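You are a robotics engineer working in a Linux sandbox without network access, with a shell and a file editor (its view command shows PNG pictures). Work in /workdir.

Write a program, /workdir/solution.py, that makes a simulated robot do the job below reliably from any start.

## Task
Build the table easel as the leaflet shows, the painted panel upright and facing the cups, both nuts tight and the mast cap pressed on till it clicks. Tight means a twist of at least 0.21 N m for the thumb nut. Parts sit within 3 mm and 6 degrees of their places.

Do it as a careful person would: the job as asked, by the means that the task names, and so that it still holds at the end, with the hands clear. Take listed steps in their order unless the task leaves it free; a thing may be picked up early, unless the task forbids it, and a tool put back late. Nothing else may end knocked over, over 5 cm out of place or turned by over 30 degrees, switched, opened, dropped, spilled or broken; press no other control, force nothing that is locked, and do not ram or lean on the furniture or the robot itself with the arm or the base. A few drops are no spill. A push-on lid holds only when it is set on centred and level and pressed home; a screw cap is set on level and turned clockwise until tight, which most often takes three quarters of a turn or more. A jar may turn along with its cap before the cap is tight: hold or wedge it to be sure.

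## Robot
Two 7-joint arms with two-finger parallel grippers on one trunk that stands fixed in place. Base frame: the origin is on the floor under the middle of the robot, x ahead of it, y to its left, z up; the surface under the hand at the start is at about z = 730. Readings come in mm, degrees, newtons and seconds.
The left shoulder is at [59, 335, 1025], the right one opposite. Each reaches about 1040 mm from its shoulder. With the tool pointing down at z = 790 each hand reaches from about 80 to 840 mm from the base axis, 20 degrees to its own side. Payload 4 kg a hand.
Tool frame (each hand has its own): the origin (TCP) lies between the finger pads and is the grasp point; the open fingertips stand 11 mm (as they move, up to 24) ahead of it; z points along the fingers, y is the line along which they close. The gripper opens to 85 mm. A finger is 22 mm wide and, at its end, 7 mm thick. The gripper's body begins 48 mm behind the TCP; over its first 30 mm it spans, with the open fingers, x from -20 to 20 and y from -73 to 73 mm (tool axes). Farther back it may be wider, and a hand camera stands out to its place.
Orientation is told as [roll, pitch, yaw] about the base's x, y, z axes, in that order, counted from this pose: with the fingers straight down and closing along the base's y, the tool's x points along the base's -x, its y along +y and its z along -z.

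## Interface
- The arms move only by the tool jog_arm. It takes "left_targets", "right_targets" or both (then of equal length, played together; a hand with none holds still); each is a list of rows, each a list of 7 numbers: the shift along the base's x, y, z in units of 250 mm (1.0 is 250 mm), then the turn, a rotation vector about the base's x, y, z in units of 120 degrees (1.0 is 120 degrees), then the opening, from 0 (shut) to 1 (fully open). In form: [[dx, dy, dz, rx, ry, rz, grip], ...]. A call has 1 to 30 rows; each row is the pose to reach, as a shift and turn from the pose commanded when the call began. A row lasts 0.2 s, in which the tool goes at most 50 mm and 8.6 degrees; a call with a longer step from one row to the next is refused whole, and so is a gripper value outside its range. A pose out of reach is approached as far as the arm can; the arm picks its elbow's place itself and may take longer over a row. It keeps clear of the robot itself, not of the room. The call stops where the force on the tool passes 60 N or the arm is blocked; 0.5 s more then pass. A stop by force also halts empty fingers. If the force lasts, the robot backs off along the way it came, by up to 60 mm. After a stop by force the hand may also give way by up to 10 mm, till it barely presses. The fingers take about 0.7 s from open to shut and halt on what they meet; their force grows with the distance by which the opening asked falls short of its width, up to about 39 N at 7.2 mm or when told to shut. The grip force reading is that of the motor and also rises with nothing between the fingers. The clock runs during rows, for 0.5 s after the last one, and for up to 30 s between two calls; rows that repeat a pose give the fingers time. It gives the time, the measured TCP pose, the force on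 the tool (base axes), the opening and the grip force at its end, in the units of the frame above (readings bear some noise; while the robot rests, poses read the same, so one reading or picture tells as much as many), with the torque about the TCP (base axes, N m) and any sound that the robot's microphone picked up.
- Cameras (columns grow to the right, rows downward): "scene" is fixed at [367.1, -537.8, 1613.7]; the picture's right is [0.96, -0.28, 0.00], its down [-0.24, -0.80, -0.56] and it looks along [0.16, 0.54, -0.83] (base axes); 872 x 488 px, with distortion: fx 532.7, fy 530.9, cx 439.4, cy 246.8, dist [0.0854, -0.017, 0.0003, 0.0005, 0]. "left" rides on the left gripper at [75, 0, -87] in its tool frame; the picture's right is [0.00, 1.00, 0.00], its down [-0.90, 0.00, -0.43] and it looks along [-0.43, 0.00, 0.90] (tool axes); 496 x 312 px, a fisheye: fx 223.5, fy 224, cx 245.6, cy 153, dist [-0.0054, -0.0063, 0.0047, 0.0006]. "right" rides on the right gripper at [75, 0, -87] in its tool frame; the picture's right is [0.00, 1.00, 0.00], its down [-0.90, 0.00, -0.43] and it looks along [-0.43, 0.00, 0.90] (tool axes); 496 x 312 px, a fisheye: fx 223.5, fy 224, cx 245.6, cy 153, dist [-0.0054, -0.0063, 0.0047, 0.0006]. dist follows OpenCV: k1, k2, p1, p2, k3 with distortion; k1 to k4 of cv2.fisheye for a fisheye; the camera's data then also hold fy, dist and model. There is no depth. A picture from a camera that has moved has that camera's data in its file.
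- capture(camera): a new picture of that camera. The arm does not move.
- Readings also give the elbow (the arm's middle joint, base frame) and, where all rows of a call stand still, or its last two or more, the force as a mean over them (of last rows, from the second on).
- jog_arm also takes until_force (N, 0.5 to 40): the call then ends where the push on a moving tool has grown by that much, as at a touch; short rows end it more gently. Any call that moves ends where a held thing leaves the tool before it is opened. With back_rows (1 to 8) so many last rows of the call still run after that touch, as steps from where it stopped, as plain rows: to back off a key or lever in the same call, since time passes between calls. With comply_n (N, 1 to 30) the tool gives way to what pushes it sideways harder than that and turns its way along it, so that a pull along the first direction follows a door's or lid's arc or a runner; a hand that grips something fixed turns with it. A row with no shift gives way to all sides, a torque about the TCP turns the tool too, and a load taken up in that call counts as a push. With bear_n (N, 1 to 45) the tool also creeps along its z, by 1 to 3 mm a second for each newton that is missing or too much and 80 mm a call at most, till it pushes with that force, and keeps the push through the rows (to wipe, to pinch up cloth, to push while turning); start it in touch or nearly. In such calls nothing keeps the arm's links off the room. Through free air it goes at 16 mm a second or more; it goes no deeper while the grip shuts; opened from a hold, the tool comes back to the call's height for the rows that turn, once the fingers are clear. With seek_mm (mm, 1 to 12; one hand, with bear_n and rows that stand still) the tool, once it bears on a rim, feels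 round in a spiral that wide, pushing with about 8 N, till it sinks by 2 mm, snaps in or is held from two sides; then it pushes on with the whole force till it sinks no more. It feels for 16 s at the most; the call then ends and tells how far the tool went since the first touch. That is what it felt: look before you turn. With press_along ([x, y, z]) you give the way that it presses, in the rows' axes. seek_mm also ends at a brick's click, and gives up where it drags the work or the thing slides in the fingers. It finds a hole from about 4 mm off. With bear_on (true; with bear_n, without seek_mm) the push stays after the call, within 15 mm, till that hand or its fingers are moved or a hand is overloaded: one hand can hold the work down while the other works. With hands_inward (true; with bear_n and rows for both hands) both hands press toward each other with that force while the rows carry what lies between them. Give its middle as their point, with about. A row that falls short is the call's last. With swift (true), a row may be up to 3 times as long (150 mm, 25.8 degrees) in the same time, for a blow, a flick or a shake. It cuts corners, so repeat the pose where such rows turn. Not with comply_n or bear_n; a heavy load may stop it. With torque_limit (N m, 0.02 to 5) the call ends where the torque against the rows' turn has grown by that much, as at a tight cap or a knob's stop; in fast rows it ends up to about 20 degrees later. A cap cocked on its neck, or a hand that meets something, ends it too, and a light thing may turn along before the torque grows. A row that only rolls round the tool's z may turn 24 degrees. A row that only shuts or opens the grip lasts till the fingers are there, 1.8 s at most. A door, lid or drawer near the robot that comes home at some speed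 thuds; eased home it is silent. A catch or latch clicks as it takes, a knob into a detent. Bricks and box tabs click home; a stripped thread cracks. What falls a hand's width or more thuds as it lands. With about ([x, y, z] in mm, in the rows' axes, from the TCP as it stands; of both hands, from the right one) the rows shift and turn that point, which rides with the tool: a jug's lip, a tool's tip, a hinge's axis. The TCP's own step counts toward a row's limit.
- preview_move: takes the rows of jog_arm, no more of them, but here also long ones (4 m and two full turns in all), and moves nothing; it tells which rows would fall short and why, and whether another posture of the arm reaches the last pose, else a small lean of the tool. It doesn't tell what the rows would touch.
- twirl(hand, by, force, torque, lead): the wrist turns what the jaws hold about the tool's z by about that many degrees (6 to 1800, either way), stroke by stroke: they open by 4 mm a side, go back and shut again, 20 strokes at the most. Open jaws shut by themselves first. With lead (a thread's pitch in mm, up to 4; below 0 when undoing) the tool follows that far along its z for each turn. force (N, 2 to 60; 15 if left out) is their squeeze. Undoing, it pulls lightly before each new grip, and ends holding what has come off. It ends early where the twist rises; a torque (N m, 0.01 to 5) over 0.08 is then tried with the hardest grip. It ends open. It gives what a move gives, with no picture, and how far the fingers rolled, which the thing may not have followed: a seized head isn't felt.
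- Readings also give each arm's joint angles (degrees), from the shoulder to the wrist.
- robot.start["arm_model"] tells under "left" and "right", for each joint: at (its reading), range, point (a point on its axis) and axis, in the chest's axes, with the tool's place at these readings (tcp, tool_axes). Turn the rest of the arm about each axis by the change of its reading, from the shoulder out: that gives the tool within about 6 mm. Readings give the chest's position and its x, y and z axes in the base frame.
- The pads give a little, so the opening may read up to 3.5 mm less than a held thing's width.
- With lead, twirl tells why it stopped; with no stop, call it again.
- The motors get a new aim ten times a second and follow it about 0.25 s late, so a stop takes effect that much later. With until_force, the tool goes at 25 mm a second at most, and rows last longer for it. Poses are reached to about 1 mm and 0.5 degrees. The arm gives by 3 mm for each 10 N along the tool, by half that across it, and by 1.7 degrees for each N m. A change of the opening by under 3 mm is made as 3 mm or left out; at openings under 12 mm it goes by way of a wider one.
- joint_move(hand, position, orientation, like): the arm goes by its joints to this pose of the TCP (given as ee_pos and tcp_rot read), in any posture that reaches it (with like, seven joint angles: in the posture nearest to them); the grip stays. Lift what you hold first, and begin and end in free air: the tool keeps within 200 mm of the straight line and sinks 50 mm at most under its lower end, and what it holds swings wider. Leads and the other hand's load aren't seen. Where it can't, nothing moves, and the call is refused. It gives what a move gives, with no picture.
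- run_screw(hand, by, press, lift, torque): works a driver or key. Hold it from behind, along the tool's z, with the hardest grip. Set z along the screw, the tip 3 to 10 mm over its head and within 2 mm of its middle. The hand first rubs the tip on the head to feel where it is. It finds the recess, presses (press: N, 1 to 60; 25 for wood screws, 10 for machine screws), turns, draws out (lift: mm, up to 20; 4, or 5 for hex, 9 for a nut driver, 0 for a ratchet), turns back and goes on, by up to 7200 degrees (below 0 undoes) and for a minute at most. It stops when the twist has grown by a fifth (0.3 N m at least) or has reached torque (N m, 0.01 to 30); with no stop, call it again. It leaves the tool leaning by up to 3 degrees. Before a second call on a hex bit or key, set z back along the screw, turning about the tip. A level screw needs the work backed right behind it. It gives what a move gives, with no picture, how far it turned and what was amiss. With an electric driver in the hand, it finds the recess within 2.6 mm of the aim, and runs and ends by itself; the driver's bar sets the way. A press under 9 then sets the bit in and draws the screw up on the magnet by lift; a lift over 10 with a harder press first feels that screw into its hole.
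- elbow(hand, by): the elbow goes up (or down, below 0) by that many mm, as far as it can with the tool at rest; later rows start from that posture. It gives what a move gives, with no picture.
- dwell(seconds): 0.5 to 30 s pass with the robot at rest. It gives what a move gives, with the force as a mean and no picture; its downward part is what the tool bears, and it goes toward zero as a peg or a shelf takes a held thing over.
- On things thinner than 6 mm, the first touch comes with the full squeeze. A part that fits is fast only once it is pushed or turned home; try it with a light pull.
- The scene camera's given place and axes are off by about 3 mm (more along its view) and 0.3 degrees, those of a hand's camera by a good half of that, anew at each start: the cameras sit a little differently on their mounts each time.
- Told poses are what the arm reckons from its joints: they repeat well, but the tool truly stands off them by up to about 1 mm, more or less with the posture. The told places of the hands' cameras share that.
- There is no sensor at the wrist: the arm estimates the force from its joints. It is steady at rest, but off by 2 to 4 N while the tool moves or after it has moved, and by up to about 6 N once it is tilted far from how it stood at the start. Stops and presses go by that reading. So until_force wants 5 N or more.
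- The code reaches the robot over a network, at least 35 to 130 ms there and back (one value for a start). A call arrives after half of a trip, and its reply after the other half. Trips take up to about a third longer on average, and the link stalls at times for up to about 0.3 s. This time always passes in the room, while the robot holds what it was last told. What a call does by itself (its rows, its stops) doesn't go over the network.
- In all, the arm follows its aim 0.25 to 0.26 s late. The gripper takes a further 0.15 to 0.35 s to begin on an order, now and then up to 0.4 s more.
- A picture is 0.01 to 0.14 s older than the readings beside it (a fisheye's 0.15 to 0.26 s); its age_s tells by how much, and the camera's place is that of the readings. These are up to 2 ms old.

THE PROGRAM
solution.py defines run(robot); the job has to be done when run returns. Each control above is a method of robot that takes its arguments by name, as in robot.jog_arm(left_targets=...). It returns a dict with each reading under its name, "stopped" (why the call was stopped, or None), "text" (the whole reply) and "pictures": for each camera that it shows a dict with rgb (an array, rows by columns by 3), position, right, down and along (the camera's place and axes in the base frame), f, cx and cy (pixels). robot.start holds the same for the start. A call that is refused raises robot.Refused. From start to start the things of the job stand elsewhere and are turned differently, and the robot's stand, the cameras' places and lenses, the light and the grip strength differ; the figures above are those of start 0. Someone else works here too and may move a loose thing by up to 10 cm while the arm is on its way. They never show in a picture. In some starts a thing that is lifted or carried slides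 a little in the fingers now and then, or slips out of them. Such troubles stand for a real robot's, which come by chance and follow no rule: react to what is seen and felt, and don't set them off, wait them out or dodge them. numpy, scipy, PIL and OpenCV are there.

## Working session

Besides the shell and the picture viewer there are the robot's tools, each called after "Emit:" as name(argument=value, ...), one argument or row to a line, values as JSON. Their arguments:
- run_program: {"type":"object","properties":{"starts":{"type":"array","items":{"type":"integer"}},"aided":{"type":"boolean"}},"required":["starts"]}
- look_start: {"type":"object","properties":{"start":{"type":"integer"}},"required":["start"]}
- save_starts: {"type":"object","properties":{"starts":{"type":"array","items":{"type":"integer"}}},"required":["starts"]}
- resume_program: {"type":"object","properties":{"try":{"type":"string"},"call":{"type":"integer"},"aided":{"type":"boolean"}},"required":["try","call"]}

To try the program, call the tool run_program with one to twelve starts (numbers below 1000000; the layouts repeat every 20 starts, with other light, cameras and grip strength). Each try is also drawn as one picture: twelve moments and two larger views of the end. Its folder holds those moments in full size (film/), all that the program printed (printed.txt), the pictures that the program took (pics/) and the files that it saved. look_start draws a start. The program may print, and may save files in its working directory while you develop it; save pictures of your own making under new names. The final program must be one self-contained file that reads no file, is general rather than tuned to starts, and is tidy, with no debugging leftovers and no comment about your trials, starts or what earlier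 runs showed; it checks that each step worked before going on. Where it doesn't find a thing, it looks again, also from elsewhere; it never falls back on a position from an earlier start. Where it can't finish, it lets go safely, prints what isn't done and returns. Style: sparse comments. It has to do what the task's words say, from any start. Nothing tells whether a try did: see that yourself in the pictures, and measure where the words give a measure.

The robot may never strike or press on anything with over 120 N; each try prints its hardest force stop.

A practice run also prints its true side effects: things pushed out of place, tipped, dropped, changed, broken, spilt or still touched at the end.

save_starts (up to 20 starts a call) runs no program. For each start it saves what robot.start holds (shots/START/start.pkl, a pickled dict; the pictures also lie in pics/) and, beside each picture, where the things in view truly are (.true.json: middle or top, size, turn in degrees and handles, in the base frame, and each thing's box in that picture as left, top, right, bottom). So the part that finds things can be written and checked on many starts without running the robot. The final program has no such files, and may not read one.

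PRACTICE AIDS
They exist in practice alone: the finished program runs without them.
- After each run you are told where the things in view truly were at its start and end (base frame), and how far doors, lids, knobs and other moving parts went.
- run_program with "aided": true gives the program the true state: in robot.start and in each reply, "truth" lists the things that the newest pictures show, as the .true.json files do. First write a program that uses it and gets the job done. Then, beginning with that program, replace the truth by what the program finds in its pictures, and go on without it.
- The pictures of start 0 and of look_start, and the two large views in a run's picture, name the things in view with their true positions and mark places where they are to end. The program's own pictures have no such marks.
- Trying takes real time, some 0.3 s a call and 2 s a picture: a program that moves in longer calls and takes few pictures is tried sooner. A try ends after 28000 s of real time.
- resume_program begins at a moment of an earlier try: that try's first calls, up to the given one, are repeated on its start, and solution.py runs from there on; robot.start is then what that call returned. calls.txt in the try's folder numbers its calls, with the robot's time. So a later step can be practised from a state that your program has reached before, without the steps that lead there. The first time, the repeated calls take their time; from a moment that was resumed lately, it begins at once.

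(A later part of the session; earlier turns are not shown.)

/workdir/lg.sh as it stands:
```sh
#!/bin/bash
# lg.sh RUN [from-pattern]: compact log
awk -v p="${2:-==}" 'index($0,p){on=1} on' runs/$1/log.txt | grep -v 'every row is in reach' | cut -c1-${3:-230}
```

```bash
cd /workdir; bash lg.sh 037_start107 "== ('peg', 0" 170 | head -24; grep -E "PREVIEW|risen [1-9]|STOP out of" runs/037_*/log.txt | cut -c6-230
```

```text
== ('peg', 0) t=760.2 cpu=84 mem=173
   unwound left [ -5.  18.  29.  76.  -9.  88. 152.] [-44.  20. -28.  75.   9.  88. 136.] 3.3s (0.31622776601680197, 0.22360677504447465)
plan ('peg', 0) left w15.2 [ 0.  0. -9.] c13.6 (z[ 0.1 -0.3 -1. ] x[-1.  -0.  -0.1] s625) (z[ 0.1 -0.5 -0.9] x[-1.  -0.1 -0.1] s625) [24. 24.]
   miss [0.07 1.09 0.74 0.06 0.09 0.1 ]
774 take #[85] peg m0.71 [-0.4 -0.4 -0.   0.   0.  -2.5]
   grip 15.9 15.2 [ 0.58  0.3   0.44  0.06 -0.02 -0.23] [0.58 0.6  0.24]
785 sight #[87] peg m0.74 rail m0.77 hold [-0.1 -0.1 -0.1  0.   0.  -0. ] site [-0.2  0.1 -0.   0.  -0.  -0.2]
786 sight #[88] peg m0.74 rail m0.72 hold [ 0. -0.  0.  0.  0. -0.] site [-0.2 -0.6  0.  -0.  -0.   0. ]
790 probe #[89] peg m0.58 rail m0.73 False depth 11.1/11.0 yield 0.1 [ 1.1  1.8 -0.3]
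   STOP stopped in row 4 (left hand): the held thing left the tool; the commanded pose is now the measured one []
peg
peg
peg (0.28, 0.42, 817, 234, 762, 144, False)
peg
peg
peg
peg
peg (0.3, 0.42, 816, 234, 762, 140, False)
peg
peg
peg
   unwound left [ -54.   23.  -46.   75. -164.  -89.  -51.] [-43.  19. -28.  76.   9.  87. 136.] 16.2s (0.6999999999999967, 0.24502017006331692)
peg
peg (0.72, 0.36, 841, 234, 767, 120, True)
037_start108/log.txt:   STOP out of reach ["left hand out of reach, approached as far as the arm can: row 4 (row 4: the arm would meet the robot's body; short by 27.0 mm and 0.0 degrees)"]
037_start108/log.txt:   risen 1 [ 491.   94. 1170.] [  76.   -0.   18.  120.  -97.  -52. -151.]
037_start111/log.txt:   STOP out of reach ["left hand out of reach, approached as far as the arm can: row 4 (row 4: the arm would meet the robot's body; short by 38.0 mm and 0.0 degrees)"]
037_start111/log.txt:   risen 1 [ 490.   94. 1170.] [  68.    1.   10.  119.  -97.  -53. -152.]
```

```bash
cd /workdir && wc -l src/*.py && cat build.sh
```

```text
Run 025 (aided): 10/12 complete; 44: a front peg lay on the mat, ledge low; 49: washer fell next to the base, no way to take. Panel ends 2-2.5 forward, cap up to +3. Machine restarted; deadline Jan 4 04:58
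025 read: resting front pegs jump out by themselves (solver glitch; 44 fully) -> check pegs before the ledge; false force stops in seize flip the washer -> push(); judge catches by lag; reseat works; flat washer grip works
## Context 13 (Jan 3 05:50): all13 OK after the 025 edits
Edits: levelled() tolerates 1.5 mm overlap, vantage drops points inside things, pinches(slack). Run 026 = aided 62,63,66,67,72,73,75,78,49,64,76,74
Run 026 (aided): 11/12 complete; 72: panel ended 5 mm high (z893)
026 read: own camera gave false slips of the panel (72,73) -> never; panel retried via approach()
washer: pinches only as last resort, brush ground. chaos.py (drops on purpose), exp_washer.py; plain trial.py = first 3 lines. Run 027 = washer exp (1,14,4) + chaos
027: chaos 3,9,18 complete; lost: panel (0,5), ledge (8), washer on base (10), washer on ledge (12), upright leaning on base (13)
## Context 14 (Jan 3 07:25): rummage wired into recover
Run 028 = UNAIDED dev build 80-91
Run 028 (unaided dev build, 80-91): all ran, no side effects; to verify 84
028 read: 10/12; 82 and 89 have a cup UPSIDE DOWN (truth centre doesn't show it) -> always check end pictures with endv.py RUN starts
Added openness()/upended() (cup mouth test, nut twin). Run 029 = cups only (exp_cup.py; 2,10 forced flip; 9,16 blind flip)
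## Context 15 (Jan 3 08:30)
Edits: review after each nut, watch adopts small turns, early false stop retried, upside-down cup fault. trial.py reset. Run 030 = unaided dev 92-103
   107 src/a_geom.py
   188 src/b_shape.py
    71 src/c_parts.py
   268 src/d_view.py
   351 src/e_find.py
   190 src/f_arm.py
   201 src/g_plan.py
   393 src/h_rig.py
  1013 src/i_job.py
  2782 total
#!/bin/bash
# build.sh [final]: joins src/*.py; 'final' strips the lines marked '# dev'
cd /workdir
if [ "$1" = final ]; then cat src/*.py | grep -v '# dev$' | cat -s > tmp/s.py; python - <<'P'
import re
s=''.join(l for f in sorted(__import__('glob').glob('/workdir/src/*.py')) for l in open(f) if not l.rstrip().endswith('# dev'))
open('/workdir/solution.py','w').write(re.sub(r'\n{4,}','\n\n\n',s))
P
else cat src/*.py > solution.py; fi
python -m py_compile solution.py && wc -l solution.py
```

```bash
cd /workdir && cat src/i_job.py
```

```text
# ---------------------------------------------------------------- building

# The leaflet's steps: a part, and on which side of the easel it goes.
STEPS = [(kind, side) for kind, sides in (
    ('upright', SIDES), ('peg', SIDES), ('ledge', [0]), ('rail', [0]), ('washer', SIDES), ('nut', SIDES), ('mast', [0]),
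    ('peg', [0]), ('panel', [0]), ('clamp', [0]), ('cap', [0]), ('cup', SIDES)) for side in sides]
SEARCH = [np.zeros(3)] + [n * r for r, k in ((.7, 4), (1.4, 6), (2.2, 9)) for n in circle(k)[np.argsort(np.arange(k) % 3, kind='stable')]]
PECKS = (0, .6, -.6, 1.2, -1.2, .3, -.3, .9, -.9, 1.7, -1.7)
# The thread's pitch, the height of a tight nut on its post, and more turning than it takes to get there.
PITCH, SEAT, RUN = 1.2, 172., 2900.
TWIST = .25
# Sharp-edged fits go in corner first: the corner, the tilt, where it starts beside its place and how far past that it is drawn.
CORNERS = {
    'ledge': ((-10.5, 0, 0), (0, -15, 0), (-2, 2.5, 0), (2, 0, 0)),
    'mast': ((-4.2, 7.7, -21), (-10, -14, 0), (2, -2.5, 0), (-2.5, 1.2, 0)),
    'clamp': ((-7.5, 11.5, 0), (-8, -10, 0), (-1.5, 1.5, 0), (2.5, -1.2, 0)),
    'cup': ((-19, 0, 4), (0, -8, 0), (2.2, 0, 0), (-.4, 0, 0)),
}
# How deep that corner is when the tilted part rests on the rim.
DIPS = {'ledge': 5.4, 'mast': 1.8, 'clamp': 2.3}


class Misfit(Exception):
    """A part does not go in, or its place is not to be seen."""


class Reversed(Exception):
    """A cup turns out to lie the other way round."""

class Site:
    """Where a part first meets its place (entry), where it is let go (handed), where it ends, and what guides it.

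    Over the last `lead` mm before its entry it is already between other parts.
    """

    def __init__(self, kind, entry, final, guides, lead=0., rest=0.):
        self.kind, self.entry, self.final, self.guides, self.lead = kind, entry, final, guides, lead
        self.way = unit(final[:3, 3] - entry[:3, 3])
        self.handed = shifted(final, -self.way * rest)
        self.corner, self.tilt, self.aside, self.past = np.array(CORNERS.get(kind, np.zeros((4, 3)))) @ entry[:3, :3].T
        self.track = [self.before(lead + (12 if rest else 22)), self.before(3), self.before(-16 if kind == 'ledge' else -4), self.handed]
        if kind == 'panel':
            self.track.insert(0, shifted(self.track[0], entry[:3, 0] * -45))

    def before(self, distance, aside=0.):
        # The ledge keeps what tilt its play allows, which spares the arm's reach.
        tilts = ((-100, -85, -18, -10, -6, -3.5), (0, .07, .07, .25, .45, 1)) if self.kind == 'ledge' else ((-3.5, -2), (0, 1))
        T = turned(self.entry, self.tilt * np.interp(distance, *tilts), self.entry[:3, 3] + self.corner)
        return shifted(T, aside - self.way * distance)

    def depth(self, T):
        """How far a part's leading corner has gone in."""
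        return self.way @ (place(T, self.corner @ self.entry[:3, :3]) - self.entry[:3, 3] - self.corner)

    def short(self, thing):
        """How far a held part still has to go."""
        return self.way @ (self.handed[:3, 3] - thing.T[:3, 3])


class Builder(Rig):
    def site(self, kind, side):
        def on(thing, at, depth, R=LEVEL, **more):
            final = thing.T @ pose(at, R)
            return Site(kind, final @ pose(Z * depth), final, [thing], **more)

        def across(height):
            a, b = (place(post.T, Z * height) for post in posts)
            return pose((a + b) / 2, swing(Y, (b - a) * [1, 1, 0]))

        posts = [self.fitted.get(('upright', s)) for s in SIDES]
        post, ledge, rail, mast = (self.fitted.get(key) for key in (('upright', side), ('ledge', 0), ('rail', 0), ('mast', 0)))
        if kind == 'upright':
            return on(self.base, (0, side * POST, 0), 20)
        if kind == 'peg':
            return on(post, (-10, 0, 32), -30, LYING) if side else on(rail, (13, 0, 13.2), -30, LYING.T, rest=14)
        if kind == 'ledge':
            return Site(kind, across(146), across(35.5), posts, 38)
        if kind == 'rail':
            return Site(kind, across(184), across(146), posts)
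        if kind in ('washer', 'nut'):
            return Site(kind, *[pose(place(post.T, Z * z)) for z in (184, 171 if kind == 'washer' else 179)], [post])
        if kind == 'mast':
            return on(rail, (0, 0, 22), 21)
        if kind == 'panel':
            return on(ledge, (-21.5, 0, 10), 10, lead=10)
        if kind == 'clamp':
            return on(mast, (0, 0, 28), 28, lead=9)
        if kind == 'cap':
            return on(mast, (0, 0, 56), 9)
        # A cup's bottom has play; only its wall, which begins higher up, fits closely.
        return on(self.base, (-80, side * 36, -8), 4, lead=4)

    def loose(self, kind):
        return [t for t in self.things if t.kind == kind and t not in self.fitted.values()]

    # ------------------------------------------------------------ keeping track

    def follow_easel(self, views, guides=()):
        """Brings the easel, and then the parts that are to guide the next one, in line with the pictures. False if it is not there."""
        parts = [self.base, *self.fitted.values()]
        poses, level = [part.T for part in parts], shifted(self.base.T, Z * (MAT + 26 - self.base.T[2, 3]))
        update(self.base, views, self.things, doubt((.7, .7, .3), (.01, .01, .2)), doubt((4., 4., .3), (.01, .01, 2.)), level, parts[1:])
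        if not self.shown(parts, views[-1:]):
            for part, T in zip(parts, poses):
                part.T = T
            return False
        for thing in guides:
            R, step = thing.T[:3, :3], next((k for k, t in self.fitted.items() if t is thing), None)
            if thing.kind == 'upright':
                foot = R @ (-Z * 10 - thing.shape.middle)
                update(thing, views, self.things, doubt((.4, .4, .15), (.3, .3, 1.), R, foot),
                       doubt((.6, .6, .15), (1.2, 1.2, 1.5), R, foot), self.site(*step).final)
            elif thing.kind == 'mast':
                foot = R @ (-Z * 10 - thing.shape.middle)
                update(thing, views, self.things, doubt((.6, .6, .25), (.6, .8, .6), R, foot),
                       doubt((1., 1., .3), (1., 1.2, 1.2), R, foot), self.site(*step).final)
            elif thing.kind == 'peg':
                update(thing, views, self.things, doubt((.4, .4, 1.), .5, R), doubt((.4, .4, 8.), 2., R),
                       self.site(*step).final, jumps=[thing.T @ pose(Z * -d) for d in (5, 10, 15)])
            elif thing.kind == 'panel':
                self.follow_lean(thing, views, self.things)
            elif step:
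                update(thing, views, self.things, doubt((.8, .8, .25), (.25, .25, .4)), doubt((2.5, 2.5, .4), (.7, .7, 1.)))
        return True

    def shown(self, things, views):
        """False if the pictures should show the things well and do not."""
        shown = due = 0
        for thing in things:
            fit, others = Thing(thing.kind, thing.T), [t for t in self.things if t is not thing]
            refine(fit, views, others, (3, 2, 1.5), doubt(.7, .5))
            shown, due = support(fit, views, others) + (shown, due)
        log('   shown', things[0].kind, round(shown), round(due)) if shown < .5 * due else None  # dev
        return shown > .44 * due - 15

    def review(self):
        """Looks the easel over from two sides, and finds it again if it has been moved."""
        parts, views = [self.base, *self.fitted.values()], []
        for _ in range(2):
            views += filter(None, [self.vantage(place(self.base.T, [-30, 0, 60]), 300, views)])
        if views and not self.follow_easel(views, parts[1:]):
            others = [t for t in self.things if t not in parts]
            x, y, _ = self.base.middle
            found = landmark(Chart(views, (x - 260, x + 260), (y - 300, y + 300), others, 5.), 'base', others, np.arange(-60, 61, 3.))
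            change = found.T @ inv(self.base.T) if found else np.eye(4)
            for part in parts:
                part.T = squared(change @ part.T)
            self.follow_easel(views, parts[1:])
        self.note('review', views, parts)  # dev
        return views

    def follow_lean(self, panel, views, others):
        """Measures how the panel leans on its foot, and where it stands if the pictures show its face."""
        foot, (normal, across, _) = panel.T[:3, 3], panel.T[:3, :3].T
        facing = abs(unit(views[-1].T[:3, 3] - panel.middle) @ normal) > .45
        near, far = (doubt((d, d * (1 + 2 * facing), .4), (.3, lean, .7), panel.T[:3, :3], foot - panel.middle)
                     for d, lean in ((.7, 1.), (1.5, 5.)))
        jumps = [turned(righted(panel.T), across * a) for a in (-5, -2.5, 0, 2.5, 5)]
        update(panel, views, others, near, far, jumps=jumps + [shifted(panel.T, across * 4 * s) for s in SIDES if facing])

    def face(self, panel):
        """Measures the easel with a picture of the panel's painted side, and gives that picture."""
        side = unit(-panel.T[:3, 0] - Y * .25 * sum(arm.side for arm in self.arms if arm.thing))
        view = self.vantage(panel.middle - Z * 30, 290, side=side)
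        return view if view and self.follow_easel([view], [self.fitted['ledge', 0]]) else None

    def watch(self, arm):
        """The hand that holds the panel sees only its edge, so the other one looks how it hangs."""
        panel, R = arm.thing, arm.at[:3, :3]
        view = self.face(panel)
        if view:
            pinch = place(arm.at, Z * 15)
            near, far = (doubt((d, 1., d), (.3, turn, .3), R, pinch - panel.middle) for d, turn in ((1.5, 1.), (4., 7.)))
            was = panel.T  # dev
            for _ in range(3):
                jumps = [turned(panel.T, R[:, 1] * a, pinch) for a in (-16, -8, -4, 4, 8, 16)]
                moved = update(panel, [view], self.things, near, far, jumps=jumps)
                slide = offset(inv(arm.at) @ panel.T, arm.hold, place(inv(panel.T), pinch)) * [1, 0, 1, 0, 1, 0]
                if not moved and abs(slide[4]) < 1:
                    break
                arm.hold = arm.seat = nudged(arm.hold, slide, Z * 15)
                panel.T = arm.at @ arm.hold
            self.note('watch', [view], [panel, self.fitted['ledge', 0]], offset(panel.T, was, panel.shape.middle).round(1))  # dev
        self.park(self.other(arm))

    def follow_load(self, arm, view, slide=3., jolted=False):
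        """Measures how the part sits in the fingers. A jolt is likely to have turned it there."""
        thing, R = arm.thing, arm.at[:3, :3]
        pinch = place(arm.at, Z * (tip(arm.plan.grip.width) - 6))
        # The hand's own camera cannot tell how a peg or a washer tilts.
        tilt = 1. if thing.kind in ('peg', 'washer') else 7.
        near = doubt((.5, .2, .5), (.3, 3. if jolted else .6, .3), R, pinch - thing.middle)
        far = doubt((slide, .2, slide), (.4, tilt, .5), R, pinch - thing.middle)
        jumps = [turned(thing.T, R[:, 1] * a, pinch) for a in (-18, -8, 8, 18) if tilt > 1]
        jumps += [shifted(thing.T, R @ n * 5) for n in (X, -X, Z, -Z) if slide > 1]
        old, hold = arm.glimpse

        def credible(T):
            stayed, moved = (resemblance(thing.kind, old, old.tool @ hold, view, P) for P in (arm.at @ hold, T))
            log('   slip? %.2f %.2f' % (stayed, moved), offset(T, arm.at @ hold, thing.shape.middle).round(1))  # dev
            return stayed < max(.25, moved - .12) and thing.kind not in ('washer', 'panel')

        slipped = update(thing, [view], self.things, near, far, arm.at @ arm.seat, jumps=jumps, credible=credible)
        arm.hold = inv(arm.at) @ thing.T
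        arm.glimpse = view, arm.hold
        if slipped or jolted:
            arm.seat = arm.hold

    # ------------------------------------------------------------ taking and letting go

    def confirm(self, thing, view):
        """Makes sure that a thing is still there, and measures its place once more."""
        seen, others = Thing(thing.kind, thing.T), [t for t in self.things if t is not thing]
        tilt = .3 if levelled(thing, others) else 2.
        if thing.kind == 'panel':
            self.follow_lean(seen, [view], others)
        else:
            update(seen, [view], others, doubt((1., 1., .4), (tilt, tilt, 1.5)), doubt((4., 4., .4), (tilt, tilt, 6.)))
        if support(seen, [view], others)[1] > 40 and merit(seen, [view], others) < .33:
            self.note('not there', [view], [thing])  # dev
            raise Astray
        was = thing.T  # dev
        thing.T = seen.T
        self.note('take', [view], [thing], offset(thing.T, was, thing.shape.middle).round(1))  # dev

    def seize(self, thing, way):
        arm, grip = way.arm, way.grip
        self.use(arm)
        arm.grip = way.gapes[0]
        tool = thing.T @ way.taken
        self.reach(arm, backed(tool), [tool, lifted(arm, thing, tool)])
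        self.confirm(thing, self.look(arm))
        if thing.kind == 'panel':
            thing.T = righted(thing.T, .2)
        tool = thing.T @ way.taken
        self.move(arm, backed(tool, 22))
        # A washer that lies flat offers so little edge that the fingertips have to brush the ground.
        sink = 1.6 * (thing.kind == 'washer' and thing.T[2, 3] < ground(thing.middle, self.things, .1) + 2)
        if self.push(arm, shifted(tool, -Z * sink)) and gap(arm.at, tool)[0] > 2.5:
            log('   blocked', gap(arm.at, tool), arm.force)  # dev
            self.move(arm, backed(tool))
            raise Astray
        before = offset(arm.at, tool, np.zeros(3))[:3]  # dev
        self.jaws(arm, max(grip.width - 4, 0) if thing.kind == 'cup' else 0)
        log('   grip', arm.opening, round(grip.width, 1), offset(arm.at, tool, np.zeros(3)), before)  # dev
        if not max(grip.width - 4, arm.grip + 1.5) < arm.opening < grip.width + 2.5:
            self.jaws(arm, way.gapes[0])
            self.move(arm, backed(tool))
            raise Astray
        # The fingers centre a part and square it up, but leave it as it was along the pads.
        miss = offset(inv(tool) @ arm.at, np.eye(4), np.zeros(3)) * [1, 0, 1, 0, 1, 0]
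        arm.thing, arm.plan, arm.hold = thing, way, inv(way.given @ pose(miss[:3], rot(miss[3:])))
        arm.seat, arm.source, arm.glimpse = arm.hold, arm.at @ arm.hold, (self.look(arm), arm.hold)
        if thing.kind == 'cup': log('   open %.2f' % openness(thing, self.views[-2:]))  # dev
        if thing.kind == 'cup' and openness(thing, self.views[-2:]) < -.4:
            self.escape(arm)
            thing.T = upended(thing)
            raise Reversed

    def take(self, thing, way):
        arm = way.arm
        self.seize(thing, way)
        if thing.kind == 'panel':
            self.move(arm, freed(thing, arm.aim))
        self.jog({arm: between(arm.aim, lifted(arm, thing, arm.aim), 6 if thing.kind == 'panel' else 16)})

    def let_go(self, arm, site=None):
        thing, arm.thing = arm.thing, None
        thing.views = []
        self.jaws(arm, arm.plan.gapes[1])
        if site and site.kind == 'peg':
< truncated lines 274-730 >
... (site.final[:3, 3] - peg.T[:3, 3]) + beyond)), 8, 2)
        log('   shoved', back, bool(self.reply['stopped']), gap(touch, arm.at), arm.force)  # dev
        self.move(arm, shifted(arm.aim, -site.way * 10))

    def reseat(self, side):
        """A front peg works loose while the rest is built. A corner of the shut fingers pushes it back from under the ledge."""
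        peg, corners = self.fitted['peg', side], np.array(list(itertools.product((-11, 11), (-8.5, 8.5), [tip(3)])))

        def tool(R):
            site = self.site('peg', side)
            ahead = corners @ R.T @ site.way
            corner = corners[ahead > ahead.max() - 1].mean(0)
            return pose(place(site.final, -Z * 13.4) - Z * 4.5 - R @ corner, R), site.way

        room, options = self.room(None, peg), []
        for arm, pitch, yaw in itertools.product(self.arms, (20, 27, 34), range(-60, 61, 15)):
            R = self.base.T[:3, :3] @ rot(Z * yaw) @ rot(Y * (pitch - 90)) @ rot(Z * 180) @ DOWN
            options.append((strain(arm, tool(R)[0]) + abs(yaw) / 15 + 4 * (peg.middle[1] * arm.side < -60), arm, R))
        for cost, arm, R in sorted(options, key=lambda option: option[0]):
            touch, way = tool(R)
            ready = shifted(touch, -way * 14)
            if cost < np.inf and room.admits(hand_balls(3), chain([backed(ready), ready, shifted(touch, way * 2)], 5), 1.5):
                self.use(arm)
                self.jaws(arm, 3)
                if self.travel(arm, backed(ready), [ready, shifted(touch, way * 8)]):
                    break
        else:
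            log('   no reseat')  # dev
            return
        view = self.look(arm)
        if self.follow_easel([view], [self.fitted['upright', side]]):
            touch, way = tool(R)
            ready = shifted(touch, -way * 14)
            self.move(arm, ready)
            self.push(arm, shifted(touch, way * 2), 8, 2)
            log('   reseat', arm.name, R[:, 2].round(2), bool(self.reply['stopped']), offset(arm.at, touch, np.zeros(3))[:3], arm.force)  # dev
            self.feel(arm, ready, 15)
            self.jog({arm: between(arm.aim, withdrawn(arm, arm.aim))})
            self.note('reseated', [view, self.look(arm)], [peg])  # dev

    def overhead(self, point, lean, yaws):
        """The arms, the nearer first, with tool axes that lean so far toward the shoulder over a point."""
        for arm in sorted(self.arms, key=lambda a: norm(a.shoulder - point)):
            inward = unit((arm.shoulder - point) * [1, 1, 0])
            axes = [rot(cross(Z, inward) * lean) @ swing(-X, inward) @ rot(Z * yaw) @ DOWN for yaw in yaws]
            if arm.stretch(pose(point + Z * 20, axes[0])) < REACH:
                yield from ((arm, R) for R in axes)

    def press(self, cap):
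        """Presses the cap home with the fingertips."""
        top = place(cap.T, Z * sum(cap.shape.dome))
        for arm, R in itertools.chain(*(self.overhead(top + Z * 15, lean, (0, 180)) for lean in range(0, 36, 7))):
            tool = pose(top - R[:, 2] * tip(3), R)
            self.use(arm)
            if self.travel(arm, shifted(tool, Z * 30), [tool]):
                break
        else:
            raise Failed('the cap is out of reach')
        self.jaws(arm, 3)
        for force in (15, 28, 40):
            self.move(arm, shifted(tool, Z * 10))
            self.feel(arm, shifted(tool, -Z * 20), force, 2.5)
            log('   pressed', arm.at[2, 3] - tool[2, 3], arm.force)  # dev
            if 'snap' in self.heard:
                break
        self.move(arm, arm.within_reach(shifted(tool, Z * 40)))
        self.note('pressed', [self.look(arm)], [cap])  # dev
        if 'snap' not in self.heard:
            self.faults.append('the cap has not clicked')
        return True

    def true_up(self, panel):
        """Checks how the panel stands under the clamp, and corrects it."""
        for tries_left in (2, 1, 0):
            view = self.face(panel)
            if view:
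                self.follow_lean(panel, [view], self.things)
            final = self.site('panel', 0).final
            miss = panel.middle - place(final, panel.shape.middle)
            self.note('faced', [view] * bool(view), [panel, self.fitted['ledge', 0]], miss)  # dev
            if norm(miss[:2] * [1, 1.3]) < 2.5 or not tries_left or not self.nudge(panel, final[:3, 1] @ miss):
                break
        if norm(miss[:2]) > 3:
            self.faults.append('the panel stands askew')

    def nudge(self, panel, aside):
        """Pinches the clamped panel, which stands so far aside, and leads it to its place. Tells whether it could."""
        final, room = self.site('panel', 0).final, self.room(None, panel)
        options = [(strain(arm, final @ grip.T) + grip.cost, arm, grip) for arm in self.arms for grip in grips('panel')]
        for cost, arm, grip in sorted(options, key=lambda option: option[0]):
            tool = final @ grip.T
            if cost < np.inf and room.admits(hand_balls(22), [backed(tool, d) for d in range(0, 60, 10)], 4):
                self.use(arm)
                arm.grip = 22
                if self.travel(arm, backed(tool), [tool]):
                    break
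        else:
            return False
        self.follow_easel([self.look(arm)])
        final = self.site('panel', 0).final
        tool = shifted(final, final[:3, 1] * aside) @ grip.T
        self.move(arm, backed(tool, 22))
        if not self.push(arm, tool) or gap(arm.at, tool)[0] < 2.5:
            self.jaws(arm, 0)
            # Held quite plumb, it would tip the mast back.
            final = turned(final, final[:3, 1] * -1)
            self.move(arm, final @ grip.T, touching=True)
            log('   nudged', arm.name, arm.opening, arm.force, arm.moment)  # dev
            self.jaws(arm, 22)
            panel.T = final
        self.jog({arm: between(arm.aim, withdrawn(arm, arm.aim))})
        return True

    # ------------------------------------------------------------ the nuts

    def stroke(self, arm, q, tool, nut, degrees):
        """The poses of a turn about the nut's axis, as far as the arm can follow them, and the last posture."""
        upright = angle(tool[:3, 2], -Z) < 1
        axis, about = (-tool[:3, 2], tool[:3, 3]) if upright else (Z, nut.middle)
        n = int(np.ceil(abs(degrees) / (23 if upright else 8)))
        poses = [shifted(turned(tool, axis * a, about), Z * PITCH * a / 360) for a in np.arange(1, n + 1) * -degrees / n]
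        room, balls = self.room(arm, nut), hand_balls(38)
        postures = arm.follow(q, list(itertools.takewhile(lambda T: arm.stretch(T) < REACH - 2 and room.admits(balls, [T]), poses)))
        postures = list(itertools.takewhile(lambda p: arm.slack(p) > min(7, arm.slack(q) - .5), postures))
        return poses[:len(postures)], postures[-1] if postures else q

    def turn(self, arm, nut, degrees, torque=.3):
        """Turns the held nut clockwise. Tells how far it went and whether it stopped at the torque."""
        poses = self.stroke(arm, arm.q, arm.aim, nut, degrees)[0]
        if not poses:
            return 0., False
        steps = [arm.aim] + poses
        before = arm.moment  # dev
        stopped = self.jog({arm: poses}, True, torque_limit=torque)
        k = min(range(len(steps)), key=lambda i: gap(steps[i], arm.at)[1])
        went = k * gap(*steps[:2])[1]
        log('   turn %.0f of %.0f' % (went, len(poses) * gap(*steps[:2])[1]), bool(stopped), before, arm.moment, arm.force, arm.at[:3, 3], arm.opening)  # dev
        return went, bool(stopped)

    def wrench(self, nut):
        """The arm, its first pose and the length of the longest strokes with which it can turn a nut."""
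        for lean, sweep in ((0, 300), (0, 200), (7, 160), (7, 120), (14, 120), (14, 90), (21, 90), (21, 60), (28, 60)):
            for arm, R in self.overhead(nut.middle, lean, (0, 180) if lean else range(0, 360, 20)):
                tool = turned(pose(place(nut.T, Z * 8.5) - R[:, 2] * (tip(27) - 4), R), Z * sweep / 2, nut.middle)
                q = arm.route(arm.q, arm.aim, backed(tool, 25), hand_balls(38), self.room(arm, nut), [tool])[1]
                if q is not None and len(self.stroke(arm, q, tool, nut, sweep)[0]) * (8 if lean else 23) >= sweep:
                    log('   wrench', arm.name, lean, sweep)  # dev
                    return arm, tool, sweep
        raise Failed('a nut is out of reach')

    def tighten(self, nut, post):
        """Runs a nut down stroke by stroke, and goes on till the hardest grip turns it no farther."""
        self.use(min(self.arms, key=lambda a: norm(a.shoulder - nut.middle)))
        arm, first, sweep = self.wrench(nut)
        self.use(arm)
        arm.grip, total, stops = 38, 0., 0
        self.reach(arm, backed(first, 25))
        self.push(arm, first)
        for _ in range(70):
            self.jaws(arm, 0)
            went, stopped = self.turn(arm, nut, sweep)
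            total, stops = total + went, stops + 1 if stopped and went < 100 else 0
            sink = min(PITCH * went / 360, nut.T[2, 3] - post.T[2, 3] - SEAT)
            nut.T, first = shifted(nut.T, -Z * sink), shifted(first, -Z * sink)
            self.jaws(arm, 38)
            back = self.stroke(arm, arm.q, arm.aim, nut, -went)[0]
            self.jog({arm: [shifted(T, Z * (first[2, 3] - T[2, 3])) for T in back] + [first]})
            if total > RUN or stops > 1 and total > RUN / 2:
                break
        nut.T = shifted(nut.T, Z * (post.T[2, 3] + SEAT - nut.T[2, 3]))
        if not self.snug(arm, nut, sweep):
            self.faults.append('a nut was not felt to be tight')
        self.jog({arm: between(arm.aim, withdrawn(arm, arm.aim))})
        self.note('tight', [self.look(arm)], [nut], total)  # dev
        return True

    def snug(self, arm, nut, sweep):
        """Gives a nut its last twist. Tells whether that was felt."""
        if angle(arm.aim[:3, 2], -Z) < 1:
            self.jog({arm: self.stroke(arm, arm.q, arm.aim, nut, sweep / 2)[0] or [arm.aim]})
            for _ in range(4):
                reply = self.robot.twirl(hand=arm.name, by=120, force=60, torque=TWIST)
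                self.read(reply)
                arm.aim = arm.at
                log('   twirl', [l for l in reply['text'].split('\n') if l.startswith(('fingers', 'strokes', 'stopped'))])  # dev
                if 'twist' in (reply['stopped'] or ''):
                    self.jaws(arm, 38)
                    return True
            self.jaws(arm, 38)
            return False
        first, felt = arm.aim, 0
        for _ in range(8):
            self.jaws(arm, 0)
            went, stopped = self.turn(arm, nut, min(sweep, 64), TWIST)
            self.jaws(arm, 38)
            self.jog({arm: self.stroke(arm, arm.q, arm.aim, nut, -went)[0] + [first]})
            felt += stopped
            if felt > 2:
                return True
        return False

    def draw_near(self):
        """Draws a base that stands at the end of the arms' reach a little closer, by its two recesses."""
        base, way = self.base, -self.base.T[:3, 0]
        if all(min(arm.stretch(pose(place(base.T, [0, s * POST, 200]), DOWN)) for arm in self.arms) < REACH for s in SIDES):
            return
        room, hull = Room([t for t in self.things if t not in (self.mat, base)]), place(base.T, base.shape.hull + Z * 9)
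        shift = max(itertools.takewhile(lambda d: not d or not room.touches(hull + way * d, np.full(len(hull), 8.)), range(0, 41, 5)))
        hook = pose((-80, 0, tip(65) - 5), DOWN)
        arm = min(self.arms, key=lambda a: a.stretch(base.T @ hook))
        self.use(arm)
        arm.grip = 65
        if shift > 10 and self.travel(arm, backed(base.T @ hook), [base.T @ hook]):
            self.follow_easel([self.look(arm)])
            tool = base.T @ hook
            self.move(arm, backed(tool, 15))
            if not self.push(arm, tool):
                self.feel(arm, shifted(tool, way * (shift + 9)), 20)
                base.T = shifted(base.T, way * max(way @ (arm.at[:3, 3] - tool[:3, 3]) - 9, 0))
                self.move(arm, shifted(arm.aim, -way * 5))
            self.move(arm, backed(arm.aim))
            self.review()

    def prepare(self):
        """Fetches the parts that would be hard to reach behind the finished easel."""
        for thing in list(self.things):
            x, y, _ = place(inv(self.base.T), thing.middle)
            if thing.kind in KIT and x > 40 and abs(y) < 190:
                with contextlib.suppress(Failed):
                    self.persist(self.restage, lambda: thing)

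    def build(self):
        self.survey()
        for thing in self.things:
            thing.views = self.views
        self.note('survey', self.views[2:], [])  # dev
        self.views = []
        self.prepare()
        self.draw_near()
        for step in STEPS:
            if step[0] in SKIP or step in SKIP: continue  # dev
            self.fit(step)
            self.views = []
            for side in SIDES if step[0] == 'cap' else ():
                self.spare(self.reseat, side)
        self.spare(self.true_up, self.fitted['panel', 0])
        views = self.review()
        for thing in self.fitted.values():
            if not self.shown([thing], views) and not self.present(thing, views[-1]):
                self.faults.append(f'the {thing.kind} is not seen in its place')
            elif thing.kind == 'cup' and openness(thing, views) < -.4:
                self.faults.append('a cup stands upside down')
            if thing.kind == 'cup': log('   open %.2f' % openness(thing, views))  # dev

    def leave(self):
        """Puts down what is still held and takes the hands away."""
        for arm in self.arms if self.mat else ():
            for action in (self.put_back, self.escape):
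                with contextlib.suppress(Failed, Astray, self.robot.Refused):
                    if arm.thing:
                        action(arm)
            with contextlib.suppress(Failed, self.robot.Refused):
                self.park(arm)


def describe(way, start, final):  # dev
    def one(T): return '(z%s x%s s%.0f)' % (T[:3, 2].round(1), T[:3, 0].round(1), way.arm.stretch(T))  # dev
    return ' '.join([way.arm.name, 'w%g' % way.grip.width, str(way.grip.spot), 'c%.1f' % way.grip.cost, one(start @ way.taken), one(final @ way.given), str(np.round(way.gapes))])  # dev
# dev
# dev
SKIP = ()  # dev
def run(robot):
    exec(open('/workdir/trial.py').read(), globals(), dict(robot=robot))  # dev
    builder = Builder(robot)
    try:
        builder.build()
    except Exception as reason:
        log('EXC', __import__('traceback').format_exc())  # dev
        left = dict.fromkeys(kind for kind, side in STEPS if (kind, side) not in builder.fitted)
        builder.faults.append(f'{reason}; still to fit: {", ".join(left) or "nothing"}')
    builder.leave()
    log('END', builder.reply['t'], builder.faults)  # dev
    for fault in builder.faults:
        print('Not done:', fault)
```

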